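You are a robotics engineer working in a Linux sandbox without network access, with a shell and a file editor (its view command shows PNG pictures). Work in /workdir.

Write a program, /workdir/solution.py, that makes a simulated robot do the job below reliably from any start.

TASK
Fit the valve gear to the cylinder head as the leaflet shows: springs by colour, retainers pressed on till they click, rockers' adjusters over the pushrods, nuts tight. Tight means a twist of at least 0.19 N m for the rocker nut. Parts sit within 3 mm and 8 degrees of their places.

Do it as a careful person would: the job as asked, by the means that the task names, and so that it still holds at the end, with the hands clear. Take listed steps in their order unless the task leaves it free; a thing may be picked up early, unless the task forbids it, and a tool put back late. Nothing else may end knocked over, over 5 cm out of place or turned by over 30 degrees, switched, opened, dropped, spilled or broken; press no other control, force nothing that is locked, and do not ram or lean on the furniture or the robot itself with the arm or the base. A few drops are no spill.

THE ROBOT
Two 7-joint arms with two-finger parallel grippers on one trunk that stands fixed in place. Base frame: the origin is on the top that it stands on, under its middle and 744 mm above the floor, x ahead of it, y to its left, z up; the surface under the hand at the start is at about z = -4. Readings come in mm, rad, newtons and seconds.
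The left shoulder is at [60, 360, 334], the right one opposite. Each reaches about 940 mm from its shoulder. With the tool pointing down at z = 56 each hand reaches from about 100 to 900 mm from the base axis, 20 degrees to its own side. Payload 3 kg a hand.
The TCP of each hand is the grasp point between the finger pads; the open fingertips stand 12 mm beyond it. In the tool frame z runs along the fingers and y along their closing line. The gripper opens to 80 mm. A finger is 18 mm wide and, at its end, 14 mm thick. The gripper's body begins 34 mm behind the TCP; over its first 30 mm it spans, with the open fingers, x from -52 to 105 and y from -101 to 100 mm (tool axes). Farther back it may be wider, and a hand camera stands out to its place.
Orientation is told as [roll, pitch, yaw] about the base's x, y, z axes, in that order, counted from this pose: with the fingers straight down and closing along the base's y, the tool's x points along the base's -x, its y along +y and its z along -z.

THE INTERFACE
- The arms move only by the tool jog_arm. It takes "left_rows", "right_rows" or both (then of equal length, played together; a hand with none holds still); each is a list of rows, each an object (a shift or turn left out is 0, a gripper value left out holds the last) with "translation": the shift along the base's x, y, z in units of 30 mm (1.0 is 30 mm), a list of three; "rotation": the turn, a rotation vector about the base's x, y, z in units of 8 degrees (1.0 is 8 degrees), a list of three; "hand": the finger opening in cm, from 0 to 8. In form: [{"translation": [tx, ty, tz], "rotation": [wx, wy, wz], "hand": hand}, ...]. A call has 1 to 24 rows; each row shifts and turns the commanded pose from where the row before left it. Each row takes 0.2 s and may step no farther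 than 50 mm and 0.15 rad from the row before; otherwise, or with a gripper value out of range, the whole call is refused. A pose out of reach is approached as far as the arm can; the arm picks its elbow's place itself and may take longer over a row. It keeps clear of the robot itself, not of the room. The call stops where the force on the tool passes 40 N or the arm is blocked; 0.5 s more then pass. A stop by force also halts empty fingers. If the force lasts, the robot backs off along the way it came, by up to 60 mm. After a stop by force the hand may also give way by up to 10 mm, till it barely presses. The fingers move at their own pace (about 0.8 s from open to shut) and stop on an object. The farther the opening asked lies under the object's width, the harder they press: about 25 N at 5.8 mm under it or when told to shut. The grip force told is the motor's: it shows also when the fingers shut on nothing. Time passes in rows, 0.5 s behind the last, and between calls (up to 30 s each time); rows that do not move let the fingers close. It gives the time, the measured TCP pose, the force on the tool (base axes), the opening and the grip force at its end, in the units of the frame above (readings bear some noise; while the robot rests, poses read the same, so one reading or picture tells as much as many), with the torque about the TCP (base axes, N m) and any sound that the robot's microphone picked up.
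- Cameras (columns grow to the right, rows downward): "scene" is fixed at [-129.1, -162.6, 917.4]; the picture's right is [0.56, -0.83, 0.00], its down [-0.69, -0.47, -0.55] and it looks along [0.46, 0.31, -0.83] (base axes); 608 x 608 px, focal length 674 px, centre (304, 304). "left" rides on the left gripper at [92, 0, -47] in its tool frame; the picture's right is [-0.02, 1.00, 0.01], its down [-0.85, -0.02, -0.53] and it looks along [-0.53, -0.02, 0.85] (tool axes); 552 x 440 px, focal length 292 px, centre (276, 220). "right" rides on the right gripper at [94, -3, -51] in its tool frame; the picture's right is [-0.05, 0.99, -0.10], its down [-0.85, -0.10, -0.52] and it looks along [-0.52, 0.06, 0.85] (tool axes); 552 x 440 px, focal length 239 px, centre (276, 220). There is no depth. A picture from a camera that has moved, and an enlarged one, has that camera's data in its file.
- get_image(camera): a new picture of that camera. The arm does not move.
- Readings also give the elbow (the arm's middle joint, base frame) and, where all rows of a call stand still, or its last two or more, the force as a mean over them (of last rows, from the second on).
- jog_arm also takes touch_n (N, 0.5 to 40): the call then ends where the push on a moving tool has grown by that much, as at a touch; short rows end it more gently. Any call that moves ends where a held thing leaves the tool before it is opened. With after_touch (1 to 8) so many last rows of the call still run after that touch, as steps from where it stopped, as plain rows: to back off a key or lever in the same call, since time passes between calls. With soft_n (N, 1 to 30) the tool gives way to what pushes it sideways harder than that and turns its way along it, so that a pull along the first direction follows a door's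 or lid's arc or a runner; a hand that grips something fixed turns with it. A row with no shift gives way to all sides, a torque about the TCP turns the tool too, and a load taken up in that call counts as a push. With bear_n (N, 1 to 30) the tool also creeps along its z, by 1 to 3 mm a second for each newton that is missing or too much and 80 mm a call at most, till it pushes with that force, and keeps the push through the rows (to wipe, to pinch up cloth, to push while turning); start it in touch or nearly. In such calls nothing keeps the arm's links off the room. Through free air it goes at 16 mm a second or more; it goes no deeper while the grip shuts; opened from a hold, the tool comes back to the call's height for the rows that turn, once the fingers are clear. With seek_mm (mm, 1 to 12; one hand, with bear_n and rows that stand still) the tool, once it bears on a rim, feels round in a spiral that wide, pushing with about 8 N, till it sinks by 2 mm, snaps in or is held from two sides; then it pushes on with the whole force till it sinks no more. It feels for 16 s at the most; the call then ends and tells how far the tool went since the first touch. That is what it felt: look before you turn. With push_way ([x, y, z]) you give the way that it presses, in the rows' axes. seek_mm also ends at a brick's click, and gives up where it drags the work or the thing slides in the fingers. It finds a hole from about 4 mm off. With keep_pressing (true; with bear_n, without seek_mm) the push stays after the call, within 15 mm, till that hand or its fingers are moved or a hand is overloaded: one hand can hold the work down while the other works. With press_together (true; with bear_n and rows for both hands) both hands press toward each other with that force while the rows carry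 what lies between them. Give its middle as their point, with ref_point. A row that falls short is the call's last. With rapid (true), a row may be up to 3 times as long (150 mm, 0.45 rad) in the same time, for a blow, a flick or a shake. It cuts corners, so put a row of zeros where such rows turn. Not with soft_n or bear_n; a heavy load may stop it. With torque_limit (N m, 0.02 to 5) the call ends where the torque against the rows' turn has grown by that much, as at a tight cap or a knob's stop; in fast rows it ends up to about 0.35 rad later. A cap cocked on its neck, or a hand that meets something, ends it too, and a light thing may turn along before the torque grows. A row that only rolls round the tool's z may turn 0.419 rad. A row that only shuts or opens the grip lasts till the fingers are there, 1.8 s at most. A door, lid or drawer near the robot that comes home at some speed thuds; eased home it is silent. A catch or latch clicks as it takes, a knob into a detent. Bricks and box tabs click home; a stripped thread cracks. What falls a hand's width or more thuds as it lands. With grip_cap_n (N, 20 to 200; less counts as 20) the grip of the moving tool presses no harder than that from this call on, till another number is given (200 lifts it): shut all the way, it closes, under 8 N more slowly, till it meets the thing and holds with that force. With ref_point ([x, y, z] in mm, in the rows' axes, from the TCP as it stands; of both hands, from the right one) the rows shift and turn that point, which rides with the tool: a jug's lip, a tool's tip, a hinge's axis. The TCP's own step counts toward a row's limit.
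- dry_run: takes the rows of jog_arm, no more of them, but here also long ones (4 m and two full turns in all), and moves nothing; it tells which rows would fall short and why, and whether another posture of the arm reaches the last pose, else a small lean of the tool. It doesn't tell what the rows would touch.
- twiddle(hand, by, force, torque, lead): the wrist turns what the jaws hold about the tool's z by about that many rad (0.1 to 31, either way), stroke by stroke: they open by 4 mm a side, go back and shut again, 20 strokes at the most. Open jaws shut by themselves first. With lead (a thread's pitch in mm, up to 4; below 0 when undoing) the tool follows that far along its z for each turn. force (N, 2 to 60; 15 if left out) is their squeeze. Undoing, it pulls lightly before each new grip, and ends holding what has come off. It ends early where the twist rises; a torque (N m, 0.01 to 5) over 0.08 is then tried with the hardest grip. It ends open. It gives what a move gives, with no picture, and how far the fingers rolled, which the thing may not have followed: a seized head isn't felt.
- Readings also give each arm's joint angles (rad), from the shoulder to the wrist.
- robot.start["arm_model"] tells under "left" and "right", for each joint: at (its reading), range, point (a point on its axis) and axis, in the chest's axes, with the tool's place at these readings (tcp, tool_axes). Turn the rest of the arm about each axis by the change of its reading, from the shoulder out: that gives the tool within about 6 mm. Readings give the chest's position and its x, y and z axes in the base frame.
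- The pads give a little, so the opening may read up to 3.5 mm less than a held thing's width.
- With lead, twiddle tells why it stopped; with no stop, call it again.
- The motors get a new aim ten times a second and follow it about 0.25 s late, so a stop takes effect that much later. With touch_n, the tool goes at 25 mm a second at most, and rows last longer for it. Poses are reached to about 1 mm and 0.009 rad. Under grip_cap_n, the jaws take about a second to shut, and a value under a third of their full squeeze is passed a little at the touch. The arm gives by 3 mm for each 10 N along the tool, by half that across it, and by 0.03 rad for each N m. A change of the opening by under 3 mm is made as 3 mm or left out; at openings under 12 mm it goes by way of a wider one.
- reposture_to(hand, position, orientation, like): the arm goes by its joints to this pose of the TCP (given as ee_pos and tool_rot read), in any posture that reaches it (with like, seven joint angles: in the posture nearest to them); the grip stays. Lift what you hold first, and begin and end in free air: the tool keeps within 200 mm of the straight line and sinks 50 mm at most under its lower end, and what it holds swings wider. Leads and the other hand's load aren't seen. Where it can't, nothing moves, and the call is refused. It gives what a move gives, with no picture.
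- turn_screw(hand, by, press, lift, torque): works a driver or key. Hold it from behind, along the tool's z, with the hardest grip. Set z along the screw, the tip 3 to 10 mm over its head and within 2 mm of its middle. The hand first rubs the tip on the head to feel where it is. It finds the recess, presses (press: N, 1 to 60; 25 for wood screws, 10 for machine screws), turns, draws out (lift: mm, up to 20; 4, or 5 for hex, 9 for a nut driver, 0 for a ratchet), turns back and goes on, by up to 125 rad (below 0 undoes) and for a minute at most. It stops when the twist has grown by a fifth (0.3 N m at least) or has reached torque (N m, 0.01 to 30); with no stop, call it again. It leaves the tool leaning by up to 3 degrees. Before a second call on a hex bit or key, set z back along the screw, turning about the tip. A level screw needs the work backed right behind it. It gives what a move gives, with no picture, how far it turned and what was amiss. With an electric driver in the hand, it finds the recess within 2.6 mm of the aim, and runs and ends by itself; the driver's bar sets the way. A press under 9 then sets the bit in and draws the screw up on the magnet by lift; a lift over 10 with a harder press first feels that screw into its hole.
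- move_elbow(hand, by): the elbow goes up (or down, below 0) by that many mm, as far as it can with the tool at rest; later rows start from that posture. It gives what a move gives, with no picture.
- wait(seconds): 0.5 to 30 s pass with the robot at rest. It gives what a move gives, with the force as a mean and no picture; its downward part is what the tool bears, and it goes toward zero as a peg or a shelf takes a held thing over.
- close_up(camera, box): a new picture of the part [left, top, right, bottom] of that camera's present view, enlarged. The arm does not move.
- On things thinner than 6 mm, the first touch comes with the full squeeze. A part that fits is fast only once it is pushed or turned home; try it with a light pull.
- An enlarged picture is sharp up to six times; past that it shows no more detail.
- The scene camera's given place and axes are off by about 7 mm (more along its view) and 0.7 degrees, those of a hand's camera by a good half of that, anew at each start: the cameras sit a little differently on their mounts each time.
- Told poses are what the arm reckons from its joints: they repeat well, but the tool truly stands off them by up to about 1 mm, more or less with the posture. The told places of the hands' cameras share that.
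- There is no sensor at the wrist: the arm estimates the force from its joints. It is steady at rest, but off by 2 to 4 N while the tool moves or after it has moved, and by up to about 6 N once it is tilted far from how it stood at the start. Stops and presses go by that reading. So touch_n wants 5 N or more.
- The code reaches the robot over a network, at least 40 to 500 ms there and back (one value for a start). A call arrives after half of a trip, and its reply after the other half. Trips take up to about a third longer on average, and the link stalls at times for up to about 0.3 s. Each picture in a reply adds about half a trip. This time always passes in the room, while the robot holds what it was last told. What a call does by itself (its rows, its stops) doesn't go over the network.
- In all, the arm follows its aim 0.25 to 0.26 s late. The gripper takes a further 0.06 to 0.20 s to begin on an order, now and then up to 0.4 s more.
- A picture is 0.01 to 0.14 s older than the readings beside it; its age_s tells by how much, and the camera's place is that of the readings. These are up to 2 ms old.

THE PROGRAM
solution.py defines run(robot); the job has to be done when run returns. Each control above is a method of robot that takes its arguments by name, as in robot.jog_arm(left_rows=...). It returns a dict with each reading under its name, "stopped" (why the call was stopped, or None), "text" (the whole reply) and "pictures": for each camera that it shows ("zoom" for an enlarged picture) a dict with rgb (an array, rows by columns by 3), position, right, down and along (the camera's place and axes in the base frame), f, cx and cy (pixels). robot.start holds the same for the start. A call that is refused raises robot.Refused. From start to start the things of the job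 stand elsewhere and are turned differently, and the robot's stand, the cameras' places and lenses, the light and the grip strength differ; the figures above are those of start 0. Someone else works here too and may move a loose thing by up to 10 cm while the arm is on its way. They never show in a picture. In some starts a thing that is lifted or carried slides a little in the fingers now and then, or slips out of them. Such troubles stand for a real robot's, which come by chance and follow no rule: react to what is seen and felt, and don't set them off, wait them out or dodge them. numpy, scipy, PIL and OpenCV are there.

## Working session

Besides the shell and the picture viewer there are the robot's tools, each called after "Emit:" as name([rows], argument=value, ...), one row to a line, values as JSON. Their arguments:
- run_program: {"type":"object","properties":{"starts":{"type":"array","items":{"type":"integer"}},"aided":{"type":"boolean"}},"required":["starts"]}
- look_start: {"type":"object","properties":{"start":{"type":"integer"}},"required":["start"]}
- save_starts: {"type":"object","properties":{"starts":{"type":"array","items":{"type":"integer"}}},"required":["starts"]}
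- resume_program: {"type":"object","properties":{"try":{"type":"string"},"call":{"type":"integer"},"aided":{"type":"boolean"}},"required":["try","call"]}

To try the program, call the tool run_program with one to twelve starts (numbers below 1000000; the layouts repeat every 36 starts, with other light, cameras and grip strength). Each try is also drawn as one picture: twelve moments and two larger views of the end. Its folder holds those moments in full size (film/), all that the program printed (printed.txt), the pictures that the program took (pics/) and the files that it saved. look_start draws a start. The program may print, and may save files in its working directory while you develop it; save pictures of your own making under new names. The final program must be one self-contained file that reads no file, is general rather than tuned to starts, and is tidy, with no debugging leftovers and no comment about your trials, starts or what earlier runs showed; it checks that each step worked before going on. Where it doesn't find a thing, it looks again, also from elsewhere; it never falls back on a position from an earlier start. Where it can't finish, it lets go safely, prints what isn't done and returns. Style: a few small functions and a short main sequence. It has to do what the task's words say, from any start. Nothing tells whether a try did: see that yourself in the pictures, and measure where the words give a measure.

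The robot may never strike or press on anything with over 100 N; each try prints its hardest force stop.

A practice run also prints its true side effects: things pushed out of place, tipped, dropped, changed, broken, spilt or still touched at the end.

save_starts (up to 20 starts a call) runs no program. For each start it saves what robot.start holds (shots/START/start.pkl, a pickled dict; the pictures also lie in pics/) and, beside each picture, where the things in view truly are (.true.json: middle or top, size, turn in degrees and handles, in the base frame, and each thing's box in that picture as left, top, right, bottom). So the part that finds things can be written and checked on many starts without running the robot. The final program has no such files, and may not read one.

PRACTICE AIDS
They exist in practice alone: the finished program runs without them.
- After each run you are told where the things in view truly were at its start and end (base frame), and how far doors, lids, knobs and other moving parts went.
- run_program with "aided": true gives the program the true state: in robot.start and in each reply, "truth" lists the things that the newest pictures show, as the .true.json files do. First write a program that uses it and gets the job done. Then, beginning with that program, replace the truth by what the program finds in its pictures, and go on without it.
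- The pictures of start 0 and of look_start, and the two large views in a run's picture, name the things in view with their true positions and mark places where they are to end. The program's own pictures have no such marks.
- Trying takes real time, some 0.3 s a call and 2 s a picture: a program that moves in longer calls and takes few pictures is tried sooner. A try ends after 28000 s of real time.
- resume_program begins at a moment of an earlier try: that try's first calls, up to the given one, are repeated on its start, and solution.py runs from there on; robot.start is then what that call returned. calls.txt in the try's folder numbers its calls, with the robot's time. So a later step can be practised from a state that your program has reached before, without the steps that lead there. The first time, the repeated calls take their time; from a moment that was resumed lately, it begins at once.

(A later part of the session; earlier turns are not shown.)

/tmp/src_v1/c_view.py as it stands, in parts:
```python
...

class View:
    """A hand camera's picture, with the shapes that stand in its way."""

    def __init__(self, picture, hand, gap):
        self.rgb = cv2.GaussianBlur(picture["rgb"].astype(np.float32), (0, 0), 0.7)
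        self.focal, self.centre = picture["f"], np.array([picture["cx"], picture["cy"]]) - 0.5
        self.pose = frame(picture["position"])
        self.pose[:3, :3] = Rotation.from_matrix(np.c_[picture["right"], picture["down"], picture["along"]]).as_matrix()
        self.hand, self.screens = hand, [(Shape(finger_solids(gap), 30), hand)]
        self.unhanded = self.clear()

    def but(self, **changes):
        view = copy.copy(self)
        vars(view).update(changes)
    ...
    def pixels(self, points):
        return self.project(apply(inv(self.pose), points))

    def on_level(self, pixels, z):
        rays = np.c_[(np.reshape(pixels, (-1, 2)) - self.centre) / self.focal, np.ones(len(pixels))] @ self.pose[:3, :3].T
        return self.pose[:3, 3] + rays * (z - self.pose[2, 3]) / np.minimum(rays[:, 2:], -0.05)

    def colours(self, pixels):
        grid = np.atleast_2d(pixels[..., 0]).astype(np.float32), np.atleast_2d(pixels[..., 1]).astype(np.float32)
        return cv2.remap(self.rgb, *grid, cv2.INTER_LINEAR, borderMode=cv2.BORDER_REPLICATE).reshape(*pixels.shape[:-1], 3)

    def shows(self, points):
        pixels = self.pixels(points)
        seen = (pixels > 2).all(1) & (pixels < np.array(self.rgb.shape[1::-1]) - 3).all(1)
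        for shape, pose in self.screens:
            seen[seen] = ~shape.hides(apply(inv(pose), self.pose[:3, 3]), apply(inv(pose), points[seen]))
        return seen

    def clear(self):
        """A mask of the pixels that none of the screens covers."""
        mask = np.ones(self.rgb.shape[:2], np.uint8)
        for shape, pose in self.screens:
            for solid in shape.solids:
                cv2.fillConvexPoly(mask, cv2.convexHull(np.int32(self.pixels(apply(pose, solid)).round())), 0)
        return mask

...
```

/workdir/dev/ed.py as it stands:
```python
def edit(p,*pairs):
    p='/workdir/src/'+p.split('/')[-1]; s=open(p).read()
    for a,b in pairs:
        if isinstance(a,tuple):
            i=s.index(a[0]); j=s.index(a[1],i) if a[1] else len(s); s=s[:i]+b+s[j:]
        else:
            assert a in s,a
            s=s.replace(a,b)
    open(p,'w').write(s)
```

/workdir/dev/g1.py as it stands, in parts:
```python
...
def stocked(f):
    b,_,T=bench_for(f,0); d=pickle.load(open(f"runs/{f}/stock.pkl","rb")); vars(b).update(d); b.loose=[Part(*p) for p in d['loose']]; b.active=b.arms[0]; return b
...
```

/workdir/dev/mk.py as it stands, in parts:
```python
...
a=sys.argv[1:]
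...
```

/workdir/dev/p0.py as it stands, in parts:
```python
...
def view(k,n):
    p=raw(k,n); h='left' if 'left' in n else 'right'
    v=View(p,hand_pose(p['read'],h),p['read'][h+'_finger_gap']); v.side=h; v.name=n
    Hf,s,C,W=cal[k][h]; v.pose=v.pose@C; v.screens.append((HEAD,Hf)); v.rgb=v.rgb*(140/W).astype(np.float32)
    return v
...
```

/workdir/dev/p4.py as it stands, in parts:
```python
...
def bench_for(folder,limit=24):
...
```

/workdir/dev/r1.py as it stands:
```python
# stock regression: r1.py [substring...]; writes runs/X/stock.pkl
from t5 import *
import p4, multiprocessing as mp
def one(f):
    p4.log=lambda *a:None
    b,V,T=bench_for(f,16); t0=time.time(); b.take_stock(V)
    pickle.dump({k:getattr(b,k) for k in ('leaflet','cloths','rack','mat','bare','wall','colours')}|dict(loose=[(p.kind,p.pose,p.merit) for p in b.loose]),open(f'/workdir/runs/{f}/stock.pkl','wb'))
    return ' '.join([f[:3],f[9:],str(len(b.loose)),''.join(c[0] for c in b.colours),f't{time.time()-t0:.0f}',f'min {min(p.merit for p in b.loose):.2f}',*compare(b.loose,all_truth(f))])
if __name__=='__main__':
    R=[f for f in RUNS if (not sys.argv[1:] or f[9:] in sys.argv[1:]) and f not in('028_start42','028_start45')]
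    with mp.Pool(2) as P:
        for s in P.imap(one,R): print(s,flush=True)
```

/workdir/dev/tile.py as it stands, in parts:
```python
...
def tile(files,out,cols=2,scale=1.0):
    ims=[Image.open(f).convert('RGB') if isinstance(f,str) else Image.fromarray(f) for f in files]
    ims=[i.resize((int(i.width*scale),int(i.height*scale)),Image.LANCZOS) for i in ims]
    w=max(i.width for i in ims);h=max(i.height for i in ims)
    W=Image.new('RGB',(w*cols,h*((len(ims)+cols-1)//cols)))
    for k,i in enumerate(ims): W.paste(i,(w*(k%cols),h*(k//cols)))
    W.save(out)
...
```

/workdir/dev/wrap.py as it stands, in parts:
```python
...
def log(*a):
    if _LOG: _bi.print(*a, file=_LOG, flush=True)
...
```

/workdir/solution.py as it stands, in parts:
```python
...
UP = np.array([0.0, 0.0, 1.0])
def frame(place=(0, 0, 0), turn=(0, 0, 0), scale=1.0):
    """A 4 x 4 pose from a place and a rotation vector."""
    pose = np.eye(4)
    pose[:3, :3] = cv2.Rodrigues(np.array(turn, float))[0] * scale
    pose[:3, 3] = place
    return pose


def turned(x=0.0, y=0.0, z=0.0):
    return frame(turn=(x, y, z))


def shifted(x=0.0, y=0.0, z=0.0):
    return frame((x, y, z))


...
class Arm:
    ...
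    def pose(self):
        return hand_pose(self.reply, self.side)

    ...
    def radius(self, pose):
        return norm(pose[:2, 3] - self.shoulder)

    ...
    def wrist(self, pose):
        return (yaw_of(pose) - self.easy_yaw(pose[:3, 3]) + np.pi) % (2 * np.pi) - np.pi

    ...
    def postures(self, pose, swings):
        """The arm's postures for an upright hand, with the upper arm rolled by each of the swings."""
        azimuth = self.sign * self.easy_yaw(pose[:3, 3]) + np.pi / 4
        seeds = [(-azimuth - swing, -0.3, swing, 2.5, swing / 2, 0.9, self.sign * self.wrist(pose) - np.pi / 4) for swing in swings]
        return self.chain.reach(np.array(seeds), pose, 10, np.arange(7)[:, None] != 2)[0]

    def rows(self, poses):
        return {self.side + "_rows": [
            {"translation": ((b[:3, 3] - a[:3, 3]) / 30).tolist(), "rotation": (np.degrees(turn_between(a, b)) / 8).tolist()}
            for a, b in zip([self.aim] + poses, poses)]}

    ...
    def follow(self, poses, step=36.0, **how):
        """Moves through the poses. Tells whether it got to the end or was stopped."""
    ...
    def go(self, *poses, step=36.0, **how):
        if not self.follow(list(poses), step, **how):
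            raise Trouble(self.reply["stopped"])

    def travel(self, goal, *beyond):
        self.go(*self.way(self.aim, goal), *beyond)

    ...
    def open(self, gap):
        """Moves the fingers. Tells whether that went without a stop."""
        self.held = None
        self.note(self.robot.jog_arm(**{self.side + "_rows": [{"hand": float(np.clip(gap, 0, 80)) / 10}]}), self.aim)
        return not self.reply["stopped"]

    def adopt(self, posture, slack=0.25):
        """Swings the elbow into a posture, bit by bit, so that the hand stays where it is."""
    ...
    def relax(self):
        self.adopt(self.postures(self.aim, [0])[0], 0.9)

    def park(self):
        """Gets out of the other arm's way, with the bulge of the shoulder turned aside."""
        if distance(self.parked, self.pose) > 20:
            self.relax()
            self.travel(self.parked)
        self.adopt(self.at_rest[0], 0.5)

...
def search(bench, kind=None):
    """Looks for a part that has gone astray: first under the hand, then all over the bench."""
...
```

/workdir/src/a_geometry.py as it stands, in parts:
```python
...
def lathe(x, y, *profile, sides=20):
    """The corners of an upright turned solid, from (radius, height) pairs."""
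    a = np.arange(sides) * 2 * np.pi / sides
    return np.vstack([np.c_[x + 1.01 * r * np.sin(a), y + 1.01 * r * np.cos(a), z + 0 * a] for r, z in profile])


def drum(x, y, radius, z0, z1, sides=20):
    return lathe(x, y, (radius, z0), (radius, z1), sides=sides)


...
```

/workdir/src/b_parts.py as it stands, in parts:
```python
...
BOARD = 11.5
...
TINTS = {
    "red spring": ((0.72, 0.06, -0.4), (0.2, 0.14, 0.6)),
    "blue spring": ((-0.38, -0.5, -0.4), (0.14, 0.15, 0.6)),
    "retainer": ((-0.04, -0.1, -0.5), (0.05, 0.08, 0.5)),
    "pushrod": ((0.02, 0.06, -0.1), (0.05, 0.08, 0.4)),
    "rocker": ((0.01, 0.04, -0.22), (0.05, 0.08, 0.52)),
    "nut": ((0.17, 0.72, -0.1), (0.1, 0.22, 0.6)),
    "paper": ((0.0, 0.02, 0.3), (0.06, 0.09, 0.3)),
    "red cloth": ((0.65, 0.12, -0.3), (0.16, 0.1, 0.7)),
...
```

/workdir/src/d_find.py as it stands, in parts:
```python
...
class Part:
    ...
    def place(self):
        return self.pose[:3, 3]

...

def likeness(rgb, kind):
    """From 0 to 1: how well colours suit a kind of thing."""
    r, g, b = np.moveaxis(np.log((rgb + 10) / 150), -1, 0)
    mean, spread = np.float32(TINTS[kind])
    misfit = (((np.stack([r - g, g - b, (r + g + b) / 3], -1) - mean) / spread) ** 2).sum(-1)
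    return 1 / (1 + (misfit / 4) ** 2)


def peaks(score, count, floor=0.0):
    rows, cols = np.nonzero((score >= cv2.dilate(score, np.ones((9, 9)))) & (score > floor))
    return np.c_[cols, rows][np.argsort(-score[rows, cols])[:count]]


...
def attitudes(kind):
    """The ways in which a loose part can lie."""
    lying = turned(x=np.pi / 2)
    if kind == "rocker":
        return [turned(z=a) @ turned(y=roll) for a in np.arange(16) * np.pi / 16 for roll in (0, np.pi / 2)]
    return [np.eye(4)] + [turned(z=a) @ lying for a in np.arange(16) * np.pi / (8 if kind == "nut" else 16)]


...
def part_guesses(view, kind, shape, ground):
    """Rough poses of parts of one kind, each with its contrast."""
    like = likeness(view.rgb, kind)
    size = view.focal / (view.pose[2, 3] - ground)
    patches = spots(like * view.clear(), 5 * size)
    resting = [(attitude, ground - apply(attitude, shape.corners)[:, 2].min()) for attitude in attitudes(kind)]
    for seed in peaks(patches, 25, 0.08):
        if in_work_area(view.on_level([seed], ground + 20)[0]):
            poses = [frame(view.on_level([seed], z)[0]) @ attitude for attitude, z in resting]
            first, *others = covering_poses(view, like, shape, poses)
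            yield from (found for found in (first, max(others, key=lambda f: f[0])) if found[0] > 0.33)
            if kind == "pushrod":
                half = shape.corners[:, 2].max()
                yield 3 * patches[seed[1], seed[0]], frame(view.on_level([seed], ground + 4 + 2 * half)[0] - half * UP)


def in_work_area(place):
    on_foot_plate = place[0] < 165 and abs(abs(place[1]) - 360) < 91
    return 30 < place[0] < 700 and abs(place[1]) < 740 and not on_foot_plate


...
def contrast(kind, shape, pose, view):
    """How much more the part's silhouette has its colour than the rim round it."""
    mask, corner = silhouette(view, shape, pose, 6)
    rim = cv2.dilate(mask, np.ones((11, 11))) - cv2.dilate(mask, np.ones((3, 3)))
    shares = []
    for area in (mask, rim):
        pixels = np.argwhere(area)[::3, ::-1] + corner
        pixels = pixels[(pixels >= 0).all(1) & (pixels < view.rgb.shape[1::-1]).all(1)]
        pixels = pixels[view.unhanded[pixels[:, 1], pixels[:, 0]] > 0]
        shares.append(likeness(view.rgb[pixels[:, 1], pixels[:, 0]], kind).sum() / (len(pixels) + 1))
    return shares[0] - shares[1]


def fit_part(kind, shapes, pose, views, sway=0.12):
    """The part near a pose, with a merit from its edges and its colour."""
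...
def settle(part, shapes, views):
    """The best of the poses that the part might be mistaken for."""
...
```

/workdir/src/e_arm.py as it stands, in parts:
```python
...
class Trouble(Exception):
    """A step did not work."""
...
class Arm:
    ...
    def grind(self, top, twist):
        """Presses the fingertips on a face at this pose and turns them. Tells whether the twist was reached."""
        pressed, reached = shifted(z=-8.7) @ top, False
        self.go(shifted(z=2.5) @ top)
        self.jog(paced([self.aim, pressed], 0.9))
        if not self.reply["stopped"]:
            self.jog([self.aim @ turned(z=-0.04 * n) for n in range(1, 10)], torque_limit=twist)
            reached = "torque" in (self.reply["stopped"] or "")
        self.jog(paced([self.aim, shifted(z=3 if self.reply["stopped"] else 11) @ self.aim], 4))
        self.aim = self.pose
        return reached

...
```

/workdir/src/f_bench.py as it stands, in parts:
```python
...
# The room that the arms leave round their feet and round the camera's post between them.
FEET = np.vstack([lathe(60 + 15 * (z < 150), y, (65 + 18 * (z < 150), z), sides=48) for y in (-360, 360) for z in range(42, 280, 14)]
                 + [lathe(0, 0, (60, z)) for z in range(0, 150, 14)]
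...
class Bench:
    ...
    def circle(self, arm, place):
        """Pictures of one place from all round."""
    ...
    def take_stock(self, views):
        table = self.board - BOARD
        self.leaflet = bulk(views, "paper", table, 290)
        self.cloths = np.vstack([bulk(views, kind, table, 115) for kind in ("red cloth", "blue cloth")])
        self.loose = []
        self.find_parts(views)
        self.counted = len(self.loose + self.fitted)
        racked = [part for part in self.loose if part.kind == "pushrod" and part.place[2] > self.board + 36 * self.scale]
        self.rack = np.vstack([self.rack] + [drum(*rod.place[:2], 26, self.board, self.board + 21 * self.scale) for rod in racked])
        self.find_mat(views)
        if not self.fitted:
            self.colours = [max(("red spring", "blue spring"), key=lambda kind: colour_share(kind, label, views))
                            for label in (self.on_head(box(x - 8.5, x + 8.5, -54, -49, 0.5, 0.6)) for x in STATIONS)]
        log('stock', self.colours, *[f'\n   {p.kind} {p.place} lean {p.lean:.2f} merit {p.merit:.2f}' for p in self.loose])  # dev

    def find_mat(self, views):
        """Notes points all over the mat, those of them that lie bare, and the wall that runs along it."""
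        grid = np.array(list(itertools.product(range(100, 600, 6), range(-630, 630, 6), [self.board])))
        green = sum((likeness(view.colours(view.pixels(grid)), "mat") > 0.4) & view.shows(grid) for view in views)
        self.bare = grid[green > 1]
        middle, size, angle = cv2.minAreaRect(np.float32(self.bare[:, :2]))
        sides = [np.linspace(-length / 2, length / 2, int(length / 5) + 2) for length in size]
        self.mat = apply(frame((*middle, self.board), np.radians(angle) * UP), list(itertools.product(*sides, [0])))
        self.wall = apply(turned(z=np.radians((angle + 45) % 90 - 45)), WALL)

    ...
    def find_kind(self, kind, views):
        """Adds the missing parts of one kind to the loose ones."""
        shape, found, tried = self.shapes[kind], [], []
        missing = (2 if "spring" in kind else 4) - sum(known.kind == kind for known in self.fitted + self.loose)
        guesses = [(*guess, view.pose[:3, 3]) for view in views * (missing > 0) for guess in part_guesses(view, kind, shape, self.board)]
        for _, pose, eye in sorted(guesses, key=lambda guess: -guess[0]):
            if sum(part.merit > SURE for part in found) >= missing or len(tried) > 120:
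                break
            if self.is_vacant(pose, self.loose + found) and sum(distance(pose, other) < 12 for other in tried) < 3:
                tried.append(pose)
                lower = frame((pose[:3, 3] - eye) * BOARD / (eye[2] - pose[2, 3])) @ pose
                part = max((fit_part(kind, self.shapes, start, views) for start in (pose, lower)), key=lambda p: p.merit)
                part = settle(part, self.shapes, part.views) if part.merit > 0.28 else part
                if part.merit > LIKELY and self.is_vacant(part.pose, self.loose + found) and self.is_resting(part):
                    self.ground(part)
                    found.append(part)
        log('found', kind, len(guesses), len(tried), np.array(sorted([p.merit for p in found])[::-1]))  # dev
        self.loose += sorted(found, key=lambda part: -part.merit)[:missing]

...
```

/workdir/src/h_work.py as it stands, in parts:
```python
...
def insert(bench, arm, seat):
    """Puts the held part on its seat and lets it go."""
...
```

```bash
cd /workdir; export OMP_NUM_THREADS=1 OPENBLAS_NUM_THREADS=1; sed -i 's/shifted(z=3 if self.reply/shifted(z=5 if self.reply/' src/e_arm.py; (python3 dev/r1.py > /tmp/r1.txt 2>&1; python3 dev/g1.py 1 4 10 13 14 16 27 28 29 33 35 11 > /tmp/g1.txt 2>&1) & sleep 575; cat /tmp/r1.txt | wc -l
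```

```text
35
```

```bash
sleep 575; cat /tmp/r1.txt | awk '$3!=20 || NF>7' | cut -c1-200; cat /tmp/g1.txt | wc -l
```

```text
multiprocessing.pool.RemoteTraceback: 
"""
Traceback (most recent call last):
  File "/workdir/dev/r1.py", line 6, in one
    b,V,T=bench_for(f,16); t0=time.time(); b.take_stock(V)
                                           ~~~~~~~~~~~~^^^
  File "/workdir/src/f_bench.py", line 147, in take_stock
    self.find_parts(views)
    ~~~~~~~~~~~~~~~^^^^^^^
  File "/workdir/src/f_bench.py", line 169, in find_parts
    self.find_kind(kind, views)
    ~~~~~~~~~~~~~~^^^^^^^^^^^^^
  File "/workdir/src/f_bench.py", line 185, in find_kind
    self.ground(part)
    ~~~~~~~~~~~^^^^^^
  File "/workdir/src/f_bench.py", line 203, in ground
    high = self.board - BOARD * (from_mat.min() > reach) + 7 * (part.kind == "pushrod")
                                 ~~~~~~~~~~~~^^
ValueError: zero-size array to reduction operation minimum which has no identity
"""

The above exception was the direct cause of the following exception:

Traceback (most recent call last):
  File "/workdir/dev/r1.py", line 12, in <module>
    for s in P.imap(one,R): print(s,flush=True)
             ~~~~~~^^^^^^^
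ValueError: zero-size array to reduction operation minimum which has no identity
29
```

```bash
sleep 300; cut -c1-200 /tmp/g1.txt
```

```text
multiprocessing.pool.RemoteTraceback: 
"""
Traceback (most recent call last):
  File "/workdir/dev/g1.py", line 37, in one
    out=[]; t0=time.time(); s=sim(stocked(f),out); return '\n   '.join([f'{f} L{int(f[9:])%36} {s} t{time.time()-t0:.0f}']+out)
                              ~~~^^^^^^^^^^^^^^^^
  File "/workdir/dev/g1.py", line 17, in sim
    arm,c,s=take(b,seat,[part]); out.append(f'EARLY before {step}: {s} {rest(b,arm,seat)}')
                                                                        ~~~~^^^^^^^^^^^^
  File "/workdir/dev/g1.py", line 5, in rest
    pl=plan_drop(b,resting_hands(b,arm,seat),arm.gap); g=chosen(pl)[1]; k=seat.kind
                                                         ~~~~~~^^^^
  File "/workdir/src/g_plan.py", line 38, in chosen
    raise Trouble("no free way was found")
p4.Trouble: no free way was found
"""

The above exception was the direct cause of the following exception:

Traceback (most recent call last):
  File "/workdir/dev/g1.py", line 42, in <module>
    for s in P.imap(one,[R[k] for k in sorted(R)]): print(s,flush=True)
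             ~~~~~~^^^^^^^^^^^^^^^^^^^^^^^^^^^^^^^
p4.Trouble: no free way was found
```

```bash
cd /workdir; export OMP_NUM_THREADS=1 OPENBLAS_NUM_THREADS=1; cat > /tmp/e.py <<'E'
import sys; sys.path.insert(0,'/workdir/dev')
from ed import edit
edit('f_bench.py',
 ('''        self.find_mat(views)
''',''),
 ('''        table = self.board - BOARD
''','''        self.find_mat(views)
        table = self.board - BOARD
'''),
 ('''        self.bare = grid[green > 1]
''','''        if (green > 1).sum() < 1000:
            raise Trouble("the mat was not found")
        self.bare = grid[green > 1]
'''))
E
python3 /tmp/e.py; grep -n 'find_mat' src/*.py; python3 dev/r1.py 52 && (python3 dev/r1.py > /tmp/r1.txt 2>&1; python3 dev/g1.py 1 4 10 13 14 16 27 28 29 33 35 11 > /tmp/g1.txt 2>&1; awk '$3!=20 || NF>7' /tmp/r1.txt | cut -c1-200; cut -c1-200 /tmp/g1.txt)
```

```text
src/f_bench.py:143:        self.find_mat(views)
src/f_bench.py:157:    def find_mat(self, views):
028 52 20 rbbr t37 min 0.49
Still running in the background as job /tmp/bash_jobs.1000/df8440cc93bf (pid 10231).
```

```bash
cat /tmp/bash_jobs.1000/df8440cc93bf/stdout | tail -n +5 | sed 's/  */ /g; s/\. / /g; s/held [^c]*c/c/'
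```

```text
025 36 19 rbbr t40 min 0.51
027 10 20 rbbr t42 min 0.54 EXTRA nut [ 228 -305 10.] 1.56 0.59
027 2 20 rbbr t38 min 0.44 EXTRA nut [ 285 -269 12.] 1.52 0.44
027 27 19 rbbr t36 min 0.45 BAD rocker [175.0, -52.0, 8.0] 0 []
028 40 20 rbbr t49 min 0.46 BAD rocker [177.0, -234.0, 8.0] 0 [(16, 0.63)]
028 46 20 rbbr t35 min 0.55 EXTRA nut [ 228 -306 10.] 1.56 0.60
028 48 20 rbbr t34 min 0.49 EXTRA retainer [320 275 8.] 0.00 0.49
028 50 19 rbbr t31 min 0.58 EXTRA retainer [206 248 10.] 0.79 0.78
029 59 20 rbbr t32 min 0.47 EXTRA nut [ 325 -541 8.] 0.00 0.47
029 60 19 rbbr t32 min 0.60 BAD rocker [498.0, -283.0, 16.0] 30 []
030 61 20 rbbr t32 min 0.44 EXTRA nut [ 209 -152 7.] 0.00 0.44
030 64 20 rbbr t39 min 0.46 EXTRA nut [ 205 -189 13.] 0.00 0.49 EXTRA nut [355 431 5.] 1.24 0.46
030 65 20 rbbr t39 min 0.47 EXTRA retainer [ 30 266 5.] 1.56 0.57
030 68 20 rbbr t41 min 0.40 EXTRA nut [171 380 22.] 1.81 0.40 EXTRA retainer [ 42 -266 9.] 1.56 0.44
027_start1 L1 rests 5 swaps 14 t83
 EARLY before pushrod: rocker 1 l [407 150 14.] lean 0.03 tilt 0.15 q3 0.0 gap 38 gc 9.1 c 22.2 REST [ 388 -210 14.] 0.00 c 4.1
028_start40 L4 rests 2 swaps 8 t59
028_start46 L10 rests 7 swaps 13 t132
 retainer 3 TROUBLE [4.49 3.96] [array([173., 390., 11., 0.]), array([177., 300., 13., 0.])] t1.6
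 retainer 4 TROUBLE [4.24 3.94] [array([173., 390., 11., 0.]), array([177., 300., 13., 0.])] t1.5
 rocker 4 r [150 -4 9.] lean 1.53 tilt 0.23 q3 0.0 gap 39 gc 6.6 c 53.9 REST [ 388 -210 22.] 0.98 c 37.4 t5.2
 nut 4 r [ 228 -306 10.] lean 1.56 tilt 0.70 q3 0.0 gap 43 gc 9.8 c 59.4 REST [ 388 -210 21.] 1.56 c 38.2 t8.9
028_start47 L11 rests 5 swaps 10 t111
 retainer 4 TROUBLE [4.39 3.84] [array([209., 272., 15., 0.])] t1.6
028_start49 L13 rests 9 swaps 14 t110
 rocker 4 r [ 166 -269 3.] lean 3.04 tilt 0.80 q3 0.0 gap 38 gc 8.2 c 63.2 REST [ 418 -132 17.] 1.94 c 42.1 t4.9
028_start50 L14 rests 5 swaps 12 t90
 nut 4 TROUBLE [5.96 5.64] [] t0.0
028_start52 L16 rests 4 swaps 6 t79
 retainer 4 TROUBLE [4.2 3.87] [array([137., 456., -3., 0.])] t0.3
027_start27 L27 rests 4 swaps 7 t84
 rocker 3 r [ 211 -375 8.] lean 1.52 tilt 0.70 q3 -1.4 gap 26 gc 1.0 c 61.0 REST [ 466 -408 19.] 1.57 c 44.1 t4.8
 rocker 4 TROUBLE [7.27 6.92 8.22 8.38] [] t0.0
030_start64 L28 rests 2 swaps 7 t67
 retainer 4 TROUBLE [4.55 3.82] [array([188., 354., 10., 0.])] t0.9
030_start65 L29 rests 5 swaps 5 t106
 retainer 4 TROUBLE [5.21 3.67] [array([ 30 , 266 , 5 , 1.56])] t0.3
 rocker 4 r [ 211 -293 2.] lean 0.02 tilt 0.80 q3 0.0 gap 38 gc 20.8 c 47.0 REST [214 120 14.] 0.00 c 12.5 t3.6
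030_start69 L33 rests 3 swaps 8 t66
030_start71 L35 rests 2 swaps 4 t61
```

```bash
cd /workdir; python3 dev/mk.py >/dev/null; cat >> solution.py <<'E'
def _exp(robot):
    import re
    L, R = Arm(robot, 'left'), Arm(robot, 'right')
    for arm in (L, R):
        raised = shifted(z=max(330 - arm.aim[2, 3], 0)) @ arm.aim
        arm.go(raised, shifted(x=min(450 - raised[0, 3], 0)) @ raised); arm.open(31)
    def dry(arm, poses):
        t = robot.dry_run(**arm.rows(poses))['text']
        m = re.search(r'\(row (\d): (.*?); short by ([\d.]+)', t)
        return (m[1] + ':' + m[2].replace('the arm would meet the ', '').replace(' at its end (1 is at the shoulder)', '').replace("robot's ", '')[:8]) if m else None
    def at(foot, az, r, z, pitch, yaw=0):
        return frame((60, foot, 0), az * UP) @ frame((r, 0, z), yaw * UP) @ turned(y=pitch)
    def least(arm, *a):
        lo, hi, why = 80, 240, ''
        for _ in range(6):
            r = (lo + hi) / 2; w = dry(arm, [at(a[0], a[1], 280, 200, *a[3:]), at(a[0], a[1], r, a[2] + 30, *a[3:]), at(a[0], a[1], r, *a[2:])])
            lo, hi, why = (r, hi, w) if w else (lo, r, why)
        return f'{hi:.0f} {why}'
    R.park()
    for az in (-0.9, -0.45, 0, 0.3, 0.9):
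        for swing in (0, 0.7, -0.7) if az in (-0.45, 0.3) else (0,):
            lane = at(360, az, 320, 230, 0); L.travel(lane); L.adopt(L.postures(lane, [swing])[0])
            _bi.print('L', az, swing, [least(L, 360, az, 22, p) for p in (0.3, 0.6, 0.8, 0.95, 1.1)], [least(L, 360, az, 22, 0.95, y) for y in (-0.3, 0.3)])
    L.park(); R.relax()
    for az in (-0.9, -0.45, 0, 0.3):
        out = []
        for yaw, ps in ((0, (0.6, 0.95)), (np.pi, (0, -0.3))):
            lane = frame((330, 200, 260), (az + yaw) * UP)
            if abs(R.wrist(lane)) < 2.75:
                R.travel(lane); R.relax(); out += [least(R, 360, az, 22, p, yaw) for p in ps]
        _bi.print('R', az, out)
    for az in (0.45, 0, -0.3):
        lane = at(-360, az, 320, 230, 0); R.travel(lane); R.adopt(R.postures(lane, [0])[0]); d = least(R, -360, az, 60, 0.95)
        R.go(at(-360, az, 280, 200, 0.95), at(-360, az, 190, 100, 0.95), at(-360, az, 170, 60, 0.95))
        try: R.follow([at(-360, az, 90, 60, 0.95)], 5, touch_n=10)
        except Trouble: pass
        _bi.print('real', az, d, R.radius(R.pose).round(), R.pose[2, 3], np.arccos(R.pose[2, 2]).round(2), R.reply['stopped']); R.aim = R.pose
        R.go(at(-360, az, 190, 100, 0.95), at(-360, az, 280, 200, 0.95), lane)
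_real_run = _exp
E
```

```text
(no output)
```

Emit:
run_program(starts=[46], aided=true)

```text
start 46: the program ran to its end; ended at 199 s after 546 calls; force stops 0; side effects: none; picture: runs/036_start46/film.png
truly, at the start (base frame, mm): cylinder head middle [264.0, 85.0, 69.0], turned -88.0 degrees; red valve spring middle [268.0, 323.0, 26.0], turned 6.0 degrees; pushrod middle [384.0, 236.0, 49.0], turned 6.0 degrees; rocker arm middle [293.0, -161.0, 20.0], turned 8.0 degrees; blue valve spring middle [291.0, 383.0, 26.0], turned 97.0 degrees; pushrod middle [371.0, 287.0, 49.0], turned 138.0 degrees; rocker arm middle [152.0, -2.0, 10.0], turned 147.0 degrees; blue valve spring middle [294.0, 454.0, 26.0], turned 67.0 degrees; pushrod middle [358.0, 338.0, 49.0], turned -81.0 degrees; rocker arm middle [369.0, -162.0, 20.0], turned -173.0 degrees; red valve spring middle [277.0, 254.0, 26.0], turned 4.0 degrees; pushrod middle [344.0, 388.0, 49.0], turned 150.0 degrees; rocker arm middle [324.0, -305.0, 11.0], turned 16.0 degrees; rocker nut middle [197.0, -113.0, 18.0], turned -1.0 degrees; spring retainer middle [174.0, 390.0, 13.0], turned 153.0 degrees; rocker nut middle [248.0, -130.0, 18.0], turned 13.0 degrees
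truly, at the end (base frame, mm): cylinder head middle [264.0, 85.0, 69.0], turned -88.0 degrees; red valve spring middle [268.0, 323.0, 26.0], turned 6.0 degrees; pushrod middle [384.0, 236.0, 49.0], turned 6.0 degrees; rocker arm middle [293.0, -161.0, 20.0], turned 8.0 degrees; blue valve spring middle [291.0, 383.0, 26.0], turned 97.0 degrees; pushrod middle [371.0, 287.0, 49.0], turned 138.0 degrees; rocker arm middle [152.0, -2.0, 10.0], turned 147.0 degrees; blue valve spring middle [294.0, 454.0, 26.0], turned 67.0 degrees; pushrod middle [358.0, 338.0, 49.0], turned -81.0 degrees; rocker arm middle [369.0, -162.0, 20.0], turned -173.0 degrees; red valve spring middle [277.0, 254.0, 26.0], turned 4.0 degrees; pushrod middle [344.0, 388.0, 49.0], turned 150.0 degrees; rocker arm middle [324.0, -305.0, 11.0], turned 16.0 degrees; rocker nut middle [197.0, -113.0, 18.0], turned -1.0 degrees; spring retainer middle [174.0, 390.0, 13.0], turned 153.0 degrees; rocker nut middle [248.0, -130.0, 18.0], turned 13.0 degrees
L -0.9 0 ['190 3:body', '158 2:joint 4', '138 3:body', '122 3:body', '120 3:body'] ['125 2:body', '125 2:body']
L -0.45 0 ['188 3:body', '155 2:joint 4', '138 3:body', '120 3:body', '120 3:body'] ['125 2:body', '122 2:body']
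L -0.45 0.7 ['190 3:body', '158 2:joint 4', '138 3:body', '120 3:body', '120 3:body'] ['125 2:body', '122 2:body']
L -0.45 -0.7 ['190 3:body', '158 2:joint 4', '138 3:body', '120 3:body', '120 3:body'] ['125 2:body', '122 2:body']
L 0 0 ['188 2:body', '155 2:joint 4', '135 3:body', '118 3:body', '118 3:body'] ['122 2:body', '120 2:body']
L 0.3 0 ['185 3:body', '152 2:joint 4', '132 3:body', '118 3:body', '115 3:body'] ['122 3:body', '118 2:body']
L 0.3 0.7 ['185 3:body', '152 3:body', '132 3:body', '118 3:body', '115 3:body'] ['122 3:body', '118 2:body']
L 0.3 -0.7 ['185 3:body', '152 2:joint 4', '132 3:body', '118 3:body', '115 3:body'] ['122 3:body', '118 2:body']
L 0.9 0 ['182 2:joint 4', '148 3:body', '128 3:body', '112 3:body', '110 3:body'] ['118 3:body', '112 2:body']
R -0.9 ['158 3:body', '142 3:body']
R -0.45 ['155 2:body', '120 3:body', '158 3:body', '140 2:body']
R 0 ['240 1:the arm ', '240 1:the arm ', '155 2:body', '140 3:body']
R 0.3 ['240 1:the arm ', '240 1:the arm ', '240 1:the arm ', '240 1:the arm ']
real 0.45 120 3:body 119.0 60.2 0.95 None
real 0 118 3:body 117.0 59.3 0.95 None
real -0.3 115 3:body 114.0 59.9 0.95 None
```

```bash
cd /workdir; export OMP_NUM_THREADS=1 OPENBLAS_NUM_THREADS=1; cat > /tmp/e.py <<'E'
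import sys; sys.path.insert(0,'/workdir/dev')
from ed import edit
edit('f_bench.py',
 ('lathe(60 + 15 * (z < 150), y, (65 + 18 * (z < 150), z), sides=48) for y in (-360, 360) for z in range(42, 280, 14)',
  'lathe(60, y, (np.interp(z, (72, 100), (100, 80)), z), sides=60) for y in (-354, 354) for z in range(0, 280, 9)'))
edit('d_find.py',
 ('''    on_foot_plate = place[0] < 165 and abs(abs(place[1]) - 360) < 91
    return 30 < place[0] < 700 and abs(place[1]) < 740 and not on_foot_plate''',
  '''    from_foot = np.abs(place[:2]) - (60, 357)
    return 30 < place[0] < 700 and abs(place[1]) < 740 and norm(from_foot) > 110 and abs(from_foot).max() > 95'''))
E
python3 /tmp/e.py; cat > dev/q.py <<'E'
from g1 import *
ims=[]
for f,i in (('025_start36',12),('028_start50',12),('030_start64',12),('030_start68',12),('027_start27',15),('029_start60',13)):
    b=stocked(f); v=bench_for(f,16)[1][i]; im=np.ascontiguousarray(np.uint8(np.clip(v.rgb,0,255)))
    for p in b.loose:
        cv2.circle(im,tuple(np.int32(v.pixels(p.place))),20,(255,0,0) if p.kind=='nut' else (0,0,255),1)
    ims.append(im[:400])
tile(ims,'view/t.png',3)
E
python3 dev/q.py
```

```text
(no output)
```

View /workdir/view/t.png

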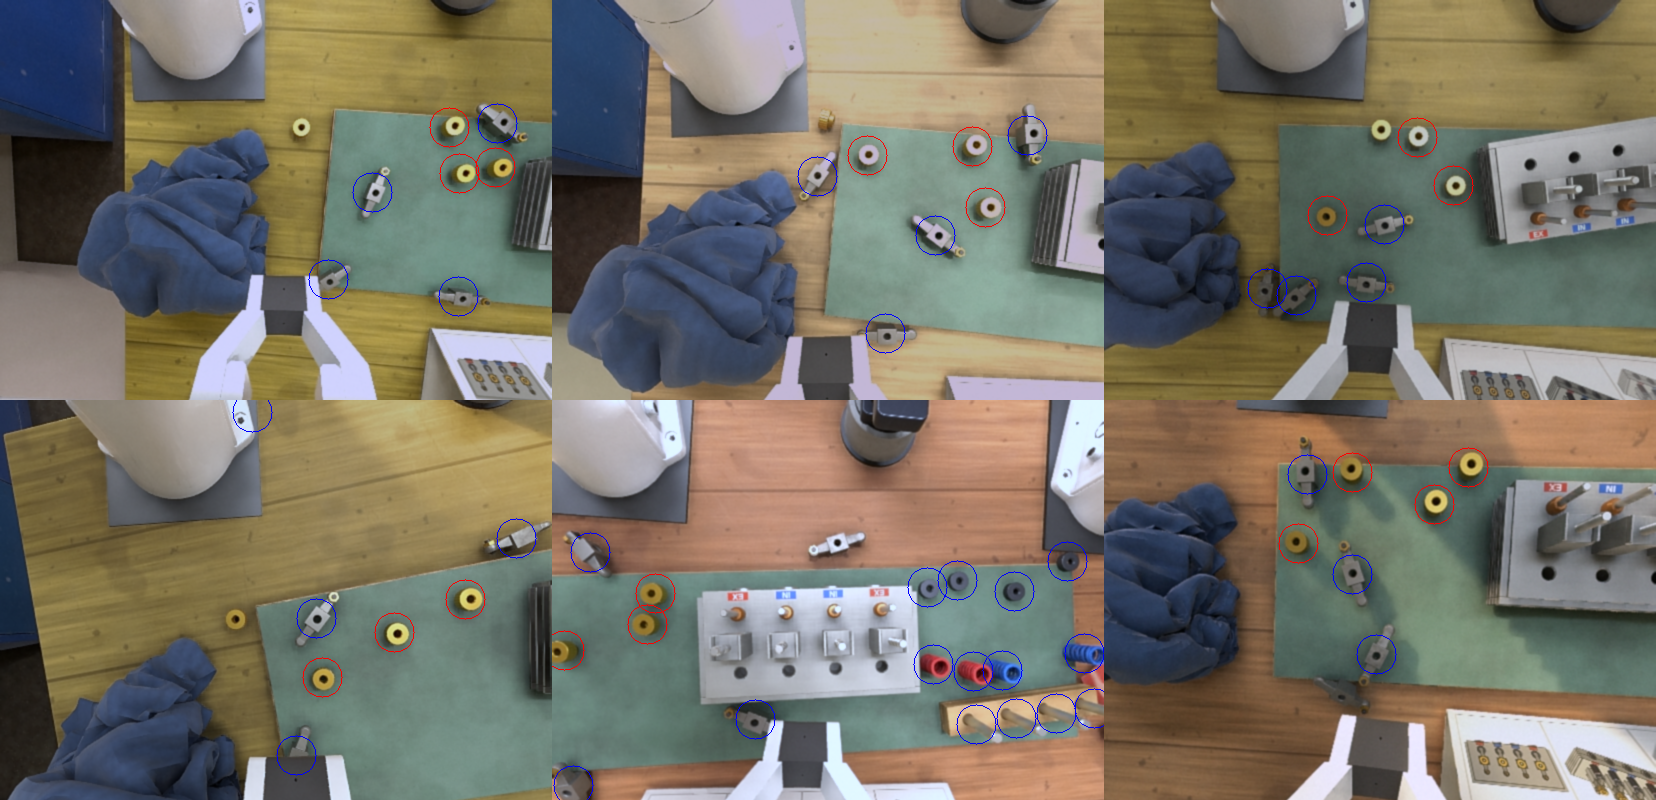

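```bash
cd /workdir; export OMP_NUM_THREADS=1 OPENBLAS_NUM_THREADS=1; cat > dev/m5.py <<'E'
from g1 import *
ims=[]
for f,i,k,px in (('025_start36',12,'nut',(301,127)),('028_start50',12,'nut',(275,121)),('030_start64',12,'nut',(277,130)),('030_start68',12,'nut',(235,219)),('027_start27',15,'rocker',(284,144)),('029_start60',13,'rocker',(237,292))):
    b,V,T=bench_for(f,16); v=V[i]; P=v.on_level([px],b.board+5)[0]; sh=b.shapes[k]
    G=[(c,p) for w in V for c,p in part_guesses(w,k,sh,b.board) if norm((p[:3,3]-P)[:2])<14]
    def tint(w):
        r,g,bl=np.log((np.median(w.colours(w.pixels(drum(*P[:2],8,P[2],P[2]))),0)+10)/150); return np.array([r-g,g-bl,(r+g+bl)/3])
    F=[fit_part(k,b.shapes,frame(P-z*UP)@a,V) for a in attitudes(k) for z in (0,8)]; p=settle(max(F,key=lambda p:p.merit),b.shapes,V)
    print(f,k,'guesses',np.array(sorted([c for c,_ in G])[::-1][:5]),'fits',np.array([fit_part(k,b.shapes,q,V).merit for _,q in sorted(G,key=lambda g:-g[0])[:5]]),'best',p.place,round(p.lean,2),round(p.merit,2),np.array([contrast(k,sh,p.pose,w) for w in p.views]),*[tint(w) for w in p.views[:3]])
    for w in p.views[:3]:
        c=np.int32(w.pixels(p.place)); L=(patchwork(w,k) if 'patchwork' in globals() else likeness(w.rgb,k))
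        for im in (np.uint8(np.clip(w.rgb,0,255)),np.uint8(np.dstack([L]*3)*255)):
            ims.append(cv2.resize(cv2.getRectSubPix(im,(80,80),tuple(map(float,c))),None,fx=2,fy=2))
tile(ims,'view/t.png',6)
E
python3 dev/m5.py
```

```text
025_start36 nut guesses [] fits [] best [ 203.63 -215.38  -11.95] 0.0 0.09 [-0.15 -0.2  -0.11 -0.13] [-0.01  0.29  0.28] [ 0.21  0.75 -0.18] [-0.01 -0.11  0.42]
028_start50 nut guesses [0.39] fits [0.25] best [ 148.22 -235.6    11.72] 1.6 0.46 [0.22 0.16 0.32 0.27] [ 0.26  0.53 -0.31] [ 0.19  0.33 -0.18] [ 0.3   0.64 -0.63]
030_start64 nut guesses [0.48 0.47 0.38 0.37 0.37] fits [0.26 0.42 0.26 0.42 0.26] best [ 200.36 -234.82   12.6 ] 0.0 0.42 [-0.03 -0.14  0.46  0.24] [-0.02  0.3   0.21] [ 0.02  0.1  -0.08] [ 0.19  0.68 -0.47]
030_start68 nut guesses [] fits [] best [ 279.6  -296.3     6.32] 0.0 0.14 [ 0.16 -0.4  -0.52  0.14] [ 0.16  0.77 -0.2 ] [-0.08  0.26  0.45] [-0.08 -0.03  0.55]
027_start27 rocker guesses [0.34] fits [0.24] best [175.47 -52.08   3.96] 0.05 0.6 [0.45 0.32 0.53 0.42] [-0.03 -0.09  0.43] [-0.02 -0.07  0.33] [-0.02 -0.08  0.3 ]
029_start60 rocker guesses [0.57 0.56 0.56 0.55 0.5 ] fits [0.24 0.27 0.23 0.23 0.24] best [ 497.82 -283.82   12.57] 0.48 0.63 [0.66 0.6  0.62 0.63] [-0.03  0.04 -0.73] [-0.02  0.03 -0.56] [-0.04  0.03 -0.66]
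```

View /workdir/view/t.png

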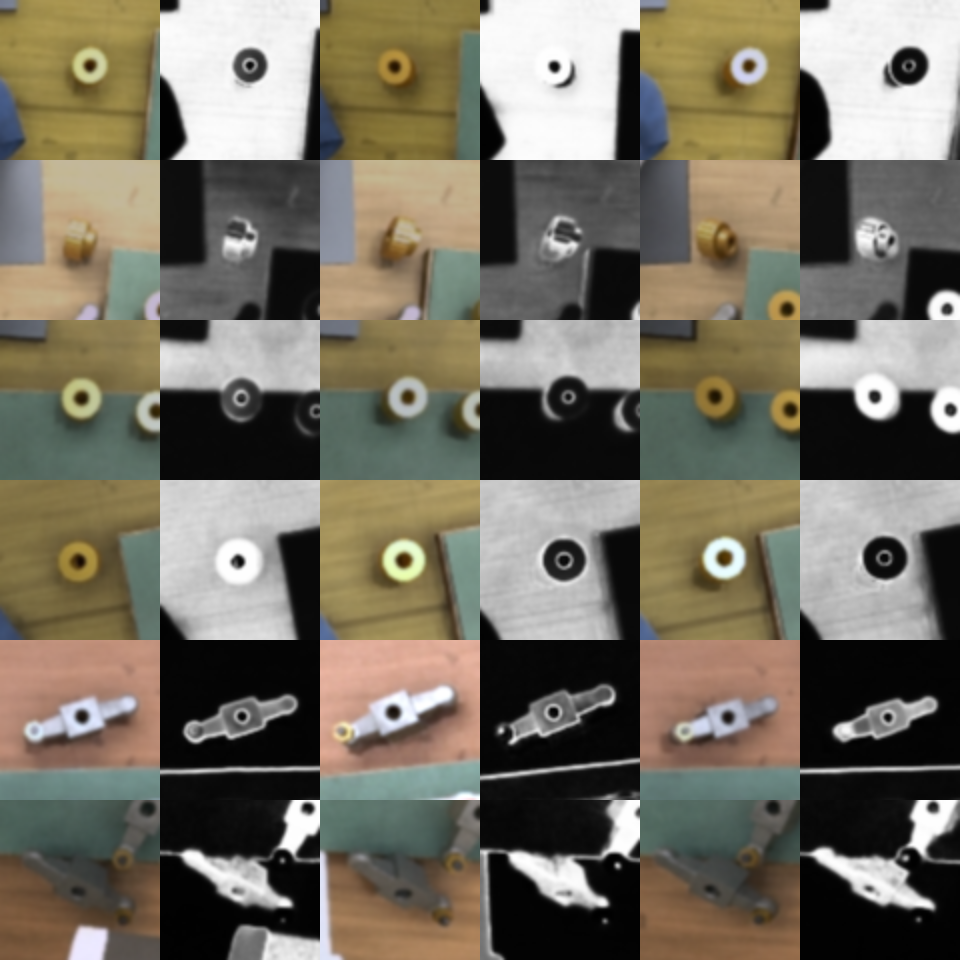

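```bash
cd /workdir; export OMP_NUM_THREADS=1 OPENBLAS_NUM_THREADS=1; grep -c semblance src/d_find.py; cat > /tmp/e.py <<'E'
import sys; sys.path.insert(0,'/workdir/dev')
from ed import edit
edit('b_parts.py',
 ('''    "paper": (''','''    "glare": ((-0.03, 0.08, 0.36), (0.05, 0.2, 0.17)),
    "unchanged": ((0, 0, 0), (0.04, 0.07, 0.15)),
    "paper": ('''))
edit('c_view.py',
 ('''        self.unhanded = self.clear()
''','''        self.unhanded = self.clear()
        background = cv2.medianBlur(np.uint8(self.rgb), 2 * int(40 * self.focal / max(self.pose[2, 3], 120)) + 1)
        self.stands_out = 1 - likeness(140 * (self.rgb + 10) / (np.float32(background) + 10), "unchanged")
'''),
 ('''class View:''','''def likeness(rgb, kind):
    """From 0 to 1: how well colours suit a kind of thing."""
    r, g, b = np.moveaxis(np.log((rgb + 10) / 150), -1, 0)
    mean, spread = np.float32(TINTS[kind])
    misfit = (((np.stack([r - g, g - b, (r + g + b) / 3], -1) - mean) / spread) ** 2).sum(-1)
    return 1 / (1 + (misfit / 4) ** 2)


class View:'''),
 ('''    def shows(self, points):''','''    def semblance(self, kind, where=...):
        """How well pixels suit a kind of part, glaring or not, and differ from what lies round them."""
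        tints = [kind, "glare"] if kind in ("nut", "rocker") else [kind]
        return np.max([likeness(self.rgb[where], tint) for tint in tints], 0) * self.stands_out[where]

    def shows(self, points):'''))
edit('d_find.py',
 (('def likeness(','def peaks('),''),
 ('    like = likeness(view.rgb, kind)\n','    like = view.semblance(kind)\n'),
 ('likeness(view.rgb[pixels[:, 1], pixels[:, 0]], kind).sum()','view.semblance(kind, (pixels[:, 1], pixels[:, 0])).sum()'))
edit('f_bench.py',
 ('for _, pose, eye in sorted(guesses','for cover, pose, eye in sorted(guesses'),
 ('if part.merit > 0.28 else part','if part.merit > (0.2 if cover > 0.5 else 0.27) else part'))
E
python3 /tmp/e.py; sed -i "s/(patchwork(w,k) if 'patchwork' in globals() else likeness(w.rgb,k))/w.semblance(k)/" dev/m5.py; python3 dev/m5.py | cut -c1-170; cp /tmp/r1.txt /tmp/r1_old.txt; python3 dev/r1.py 36 50 64 68 27 60 65 52
```

```text
0
025_start36 nut guesses [0.49 0.42 0.38] fits [0.35 0.37 0.41] best [ 200.4  -210.1     5.69] 0.0 0.77 [0.47 0.45 0.51 0.48] [-0.01  0.29  0.28] [ 0.21  0.75 -0.18] [-0.0
028_start50 nut guesses [0.56 0.47 0.46 0.44 0.44] fits [0.14 0.29 0.34 0.41 0.31] best [ 148.22 -235.6    11.72] 1.6 0.61 [0.4  0.35 0.51 0.48] [ 0.26  0.53 -0.31] [ 0.1
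030_start64 nut guesses [0.68 0.68 0.68 0.67 0.67] fits [0.44 0.44 0.44 0.74 0.44] best [ 200.39 -234.84   12.69] 0.0 0.74 [0.38 0.52 0.67 0.48] [-0.02  0.3   0.21] [ 0.0
030_start68 nut guesses [0.53 0.53 0.51 0.51 0.5 ] fits [0.38 0.62 0.26 0.26 0.2 ] best [ 279.6  -296.29    6.29] 0.0 0.67 [0.58 0.3  0.35 0.51] [ 0.16  0.77 -0.2 ] [-0.0
027_start27 rocker guesses [0.63 0.61 0.59 0.59 0.53] fits [0.38 0.4  0.38 0.42 0.4 ] best [175.47 -52.08   3.96] 0.05 0.63 [0.71 0.5  0.68 0.57] [-0.03 -0.09  0.43] [-0.
029_start60 rocker guesses [0.42 0.37 0.35 0.34] fits [0.28 0.23 0.18 0.19] best [ 497.82 -283.82   12.57] 0.48 0.63 [0.48 0.47 0.49 0.47] [-0.03  0.04 -0.73] [-0.02  0.0
025 36 20 rbbr t38 min 0.59
027 27 20 rbbr t39 min 0.40
028 50 19 rbbr t36 min 0.43 BAD rocker [183.0, 10.0, 22.0] 0 [] EXTRA nut [180.   9.  21.] 1.65 0.43 EXTRA retainer [206. 248.  10.] 0.79 0.78
028 52 20 rbbr t37 min 0.49
029 60 20 rbbr t36 min 0.60
030 64 20 rbbr t36 min 0.60
030 65 19 rbbr t41 min 0.46 BAD rocker [459.0, -331.0, 16.0] 0 []
030 68 19 rbbr t40 min 0.42 BAD pushrod [389.0, 386.0, 46.0] 0 [] BAD retainer [204.0, 389.0, 14.0] 0 [(50, 0.47)] EXTRA pushrod [ 75. -18.  37.] 0.00 0.42
```

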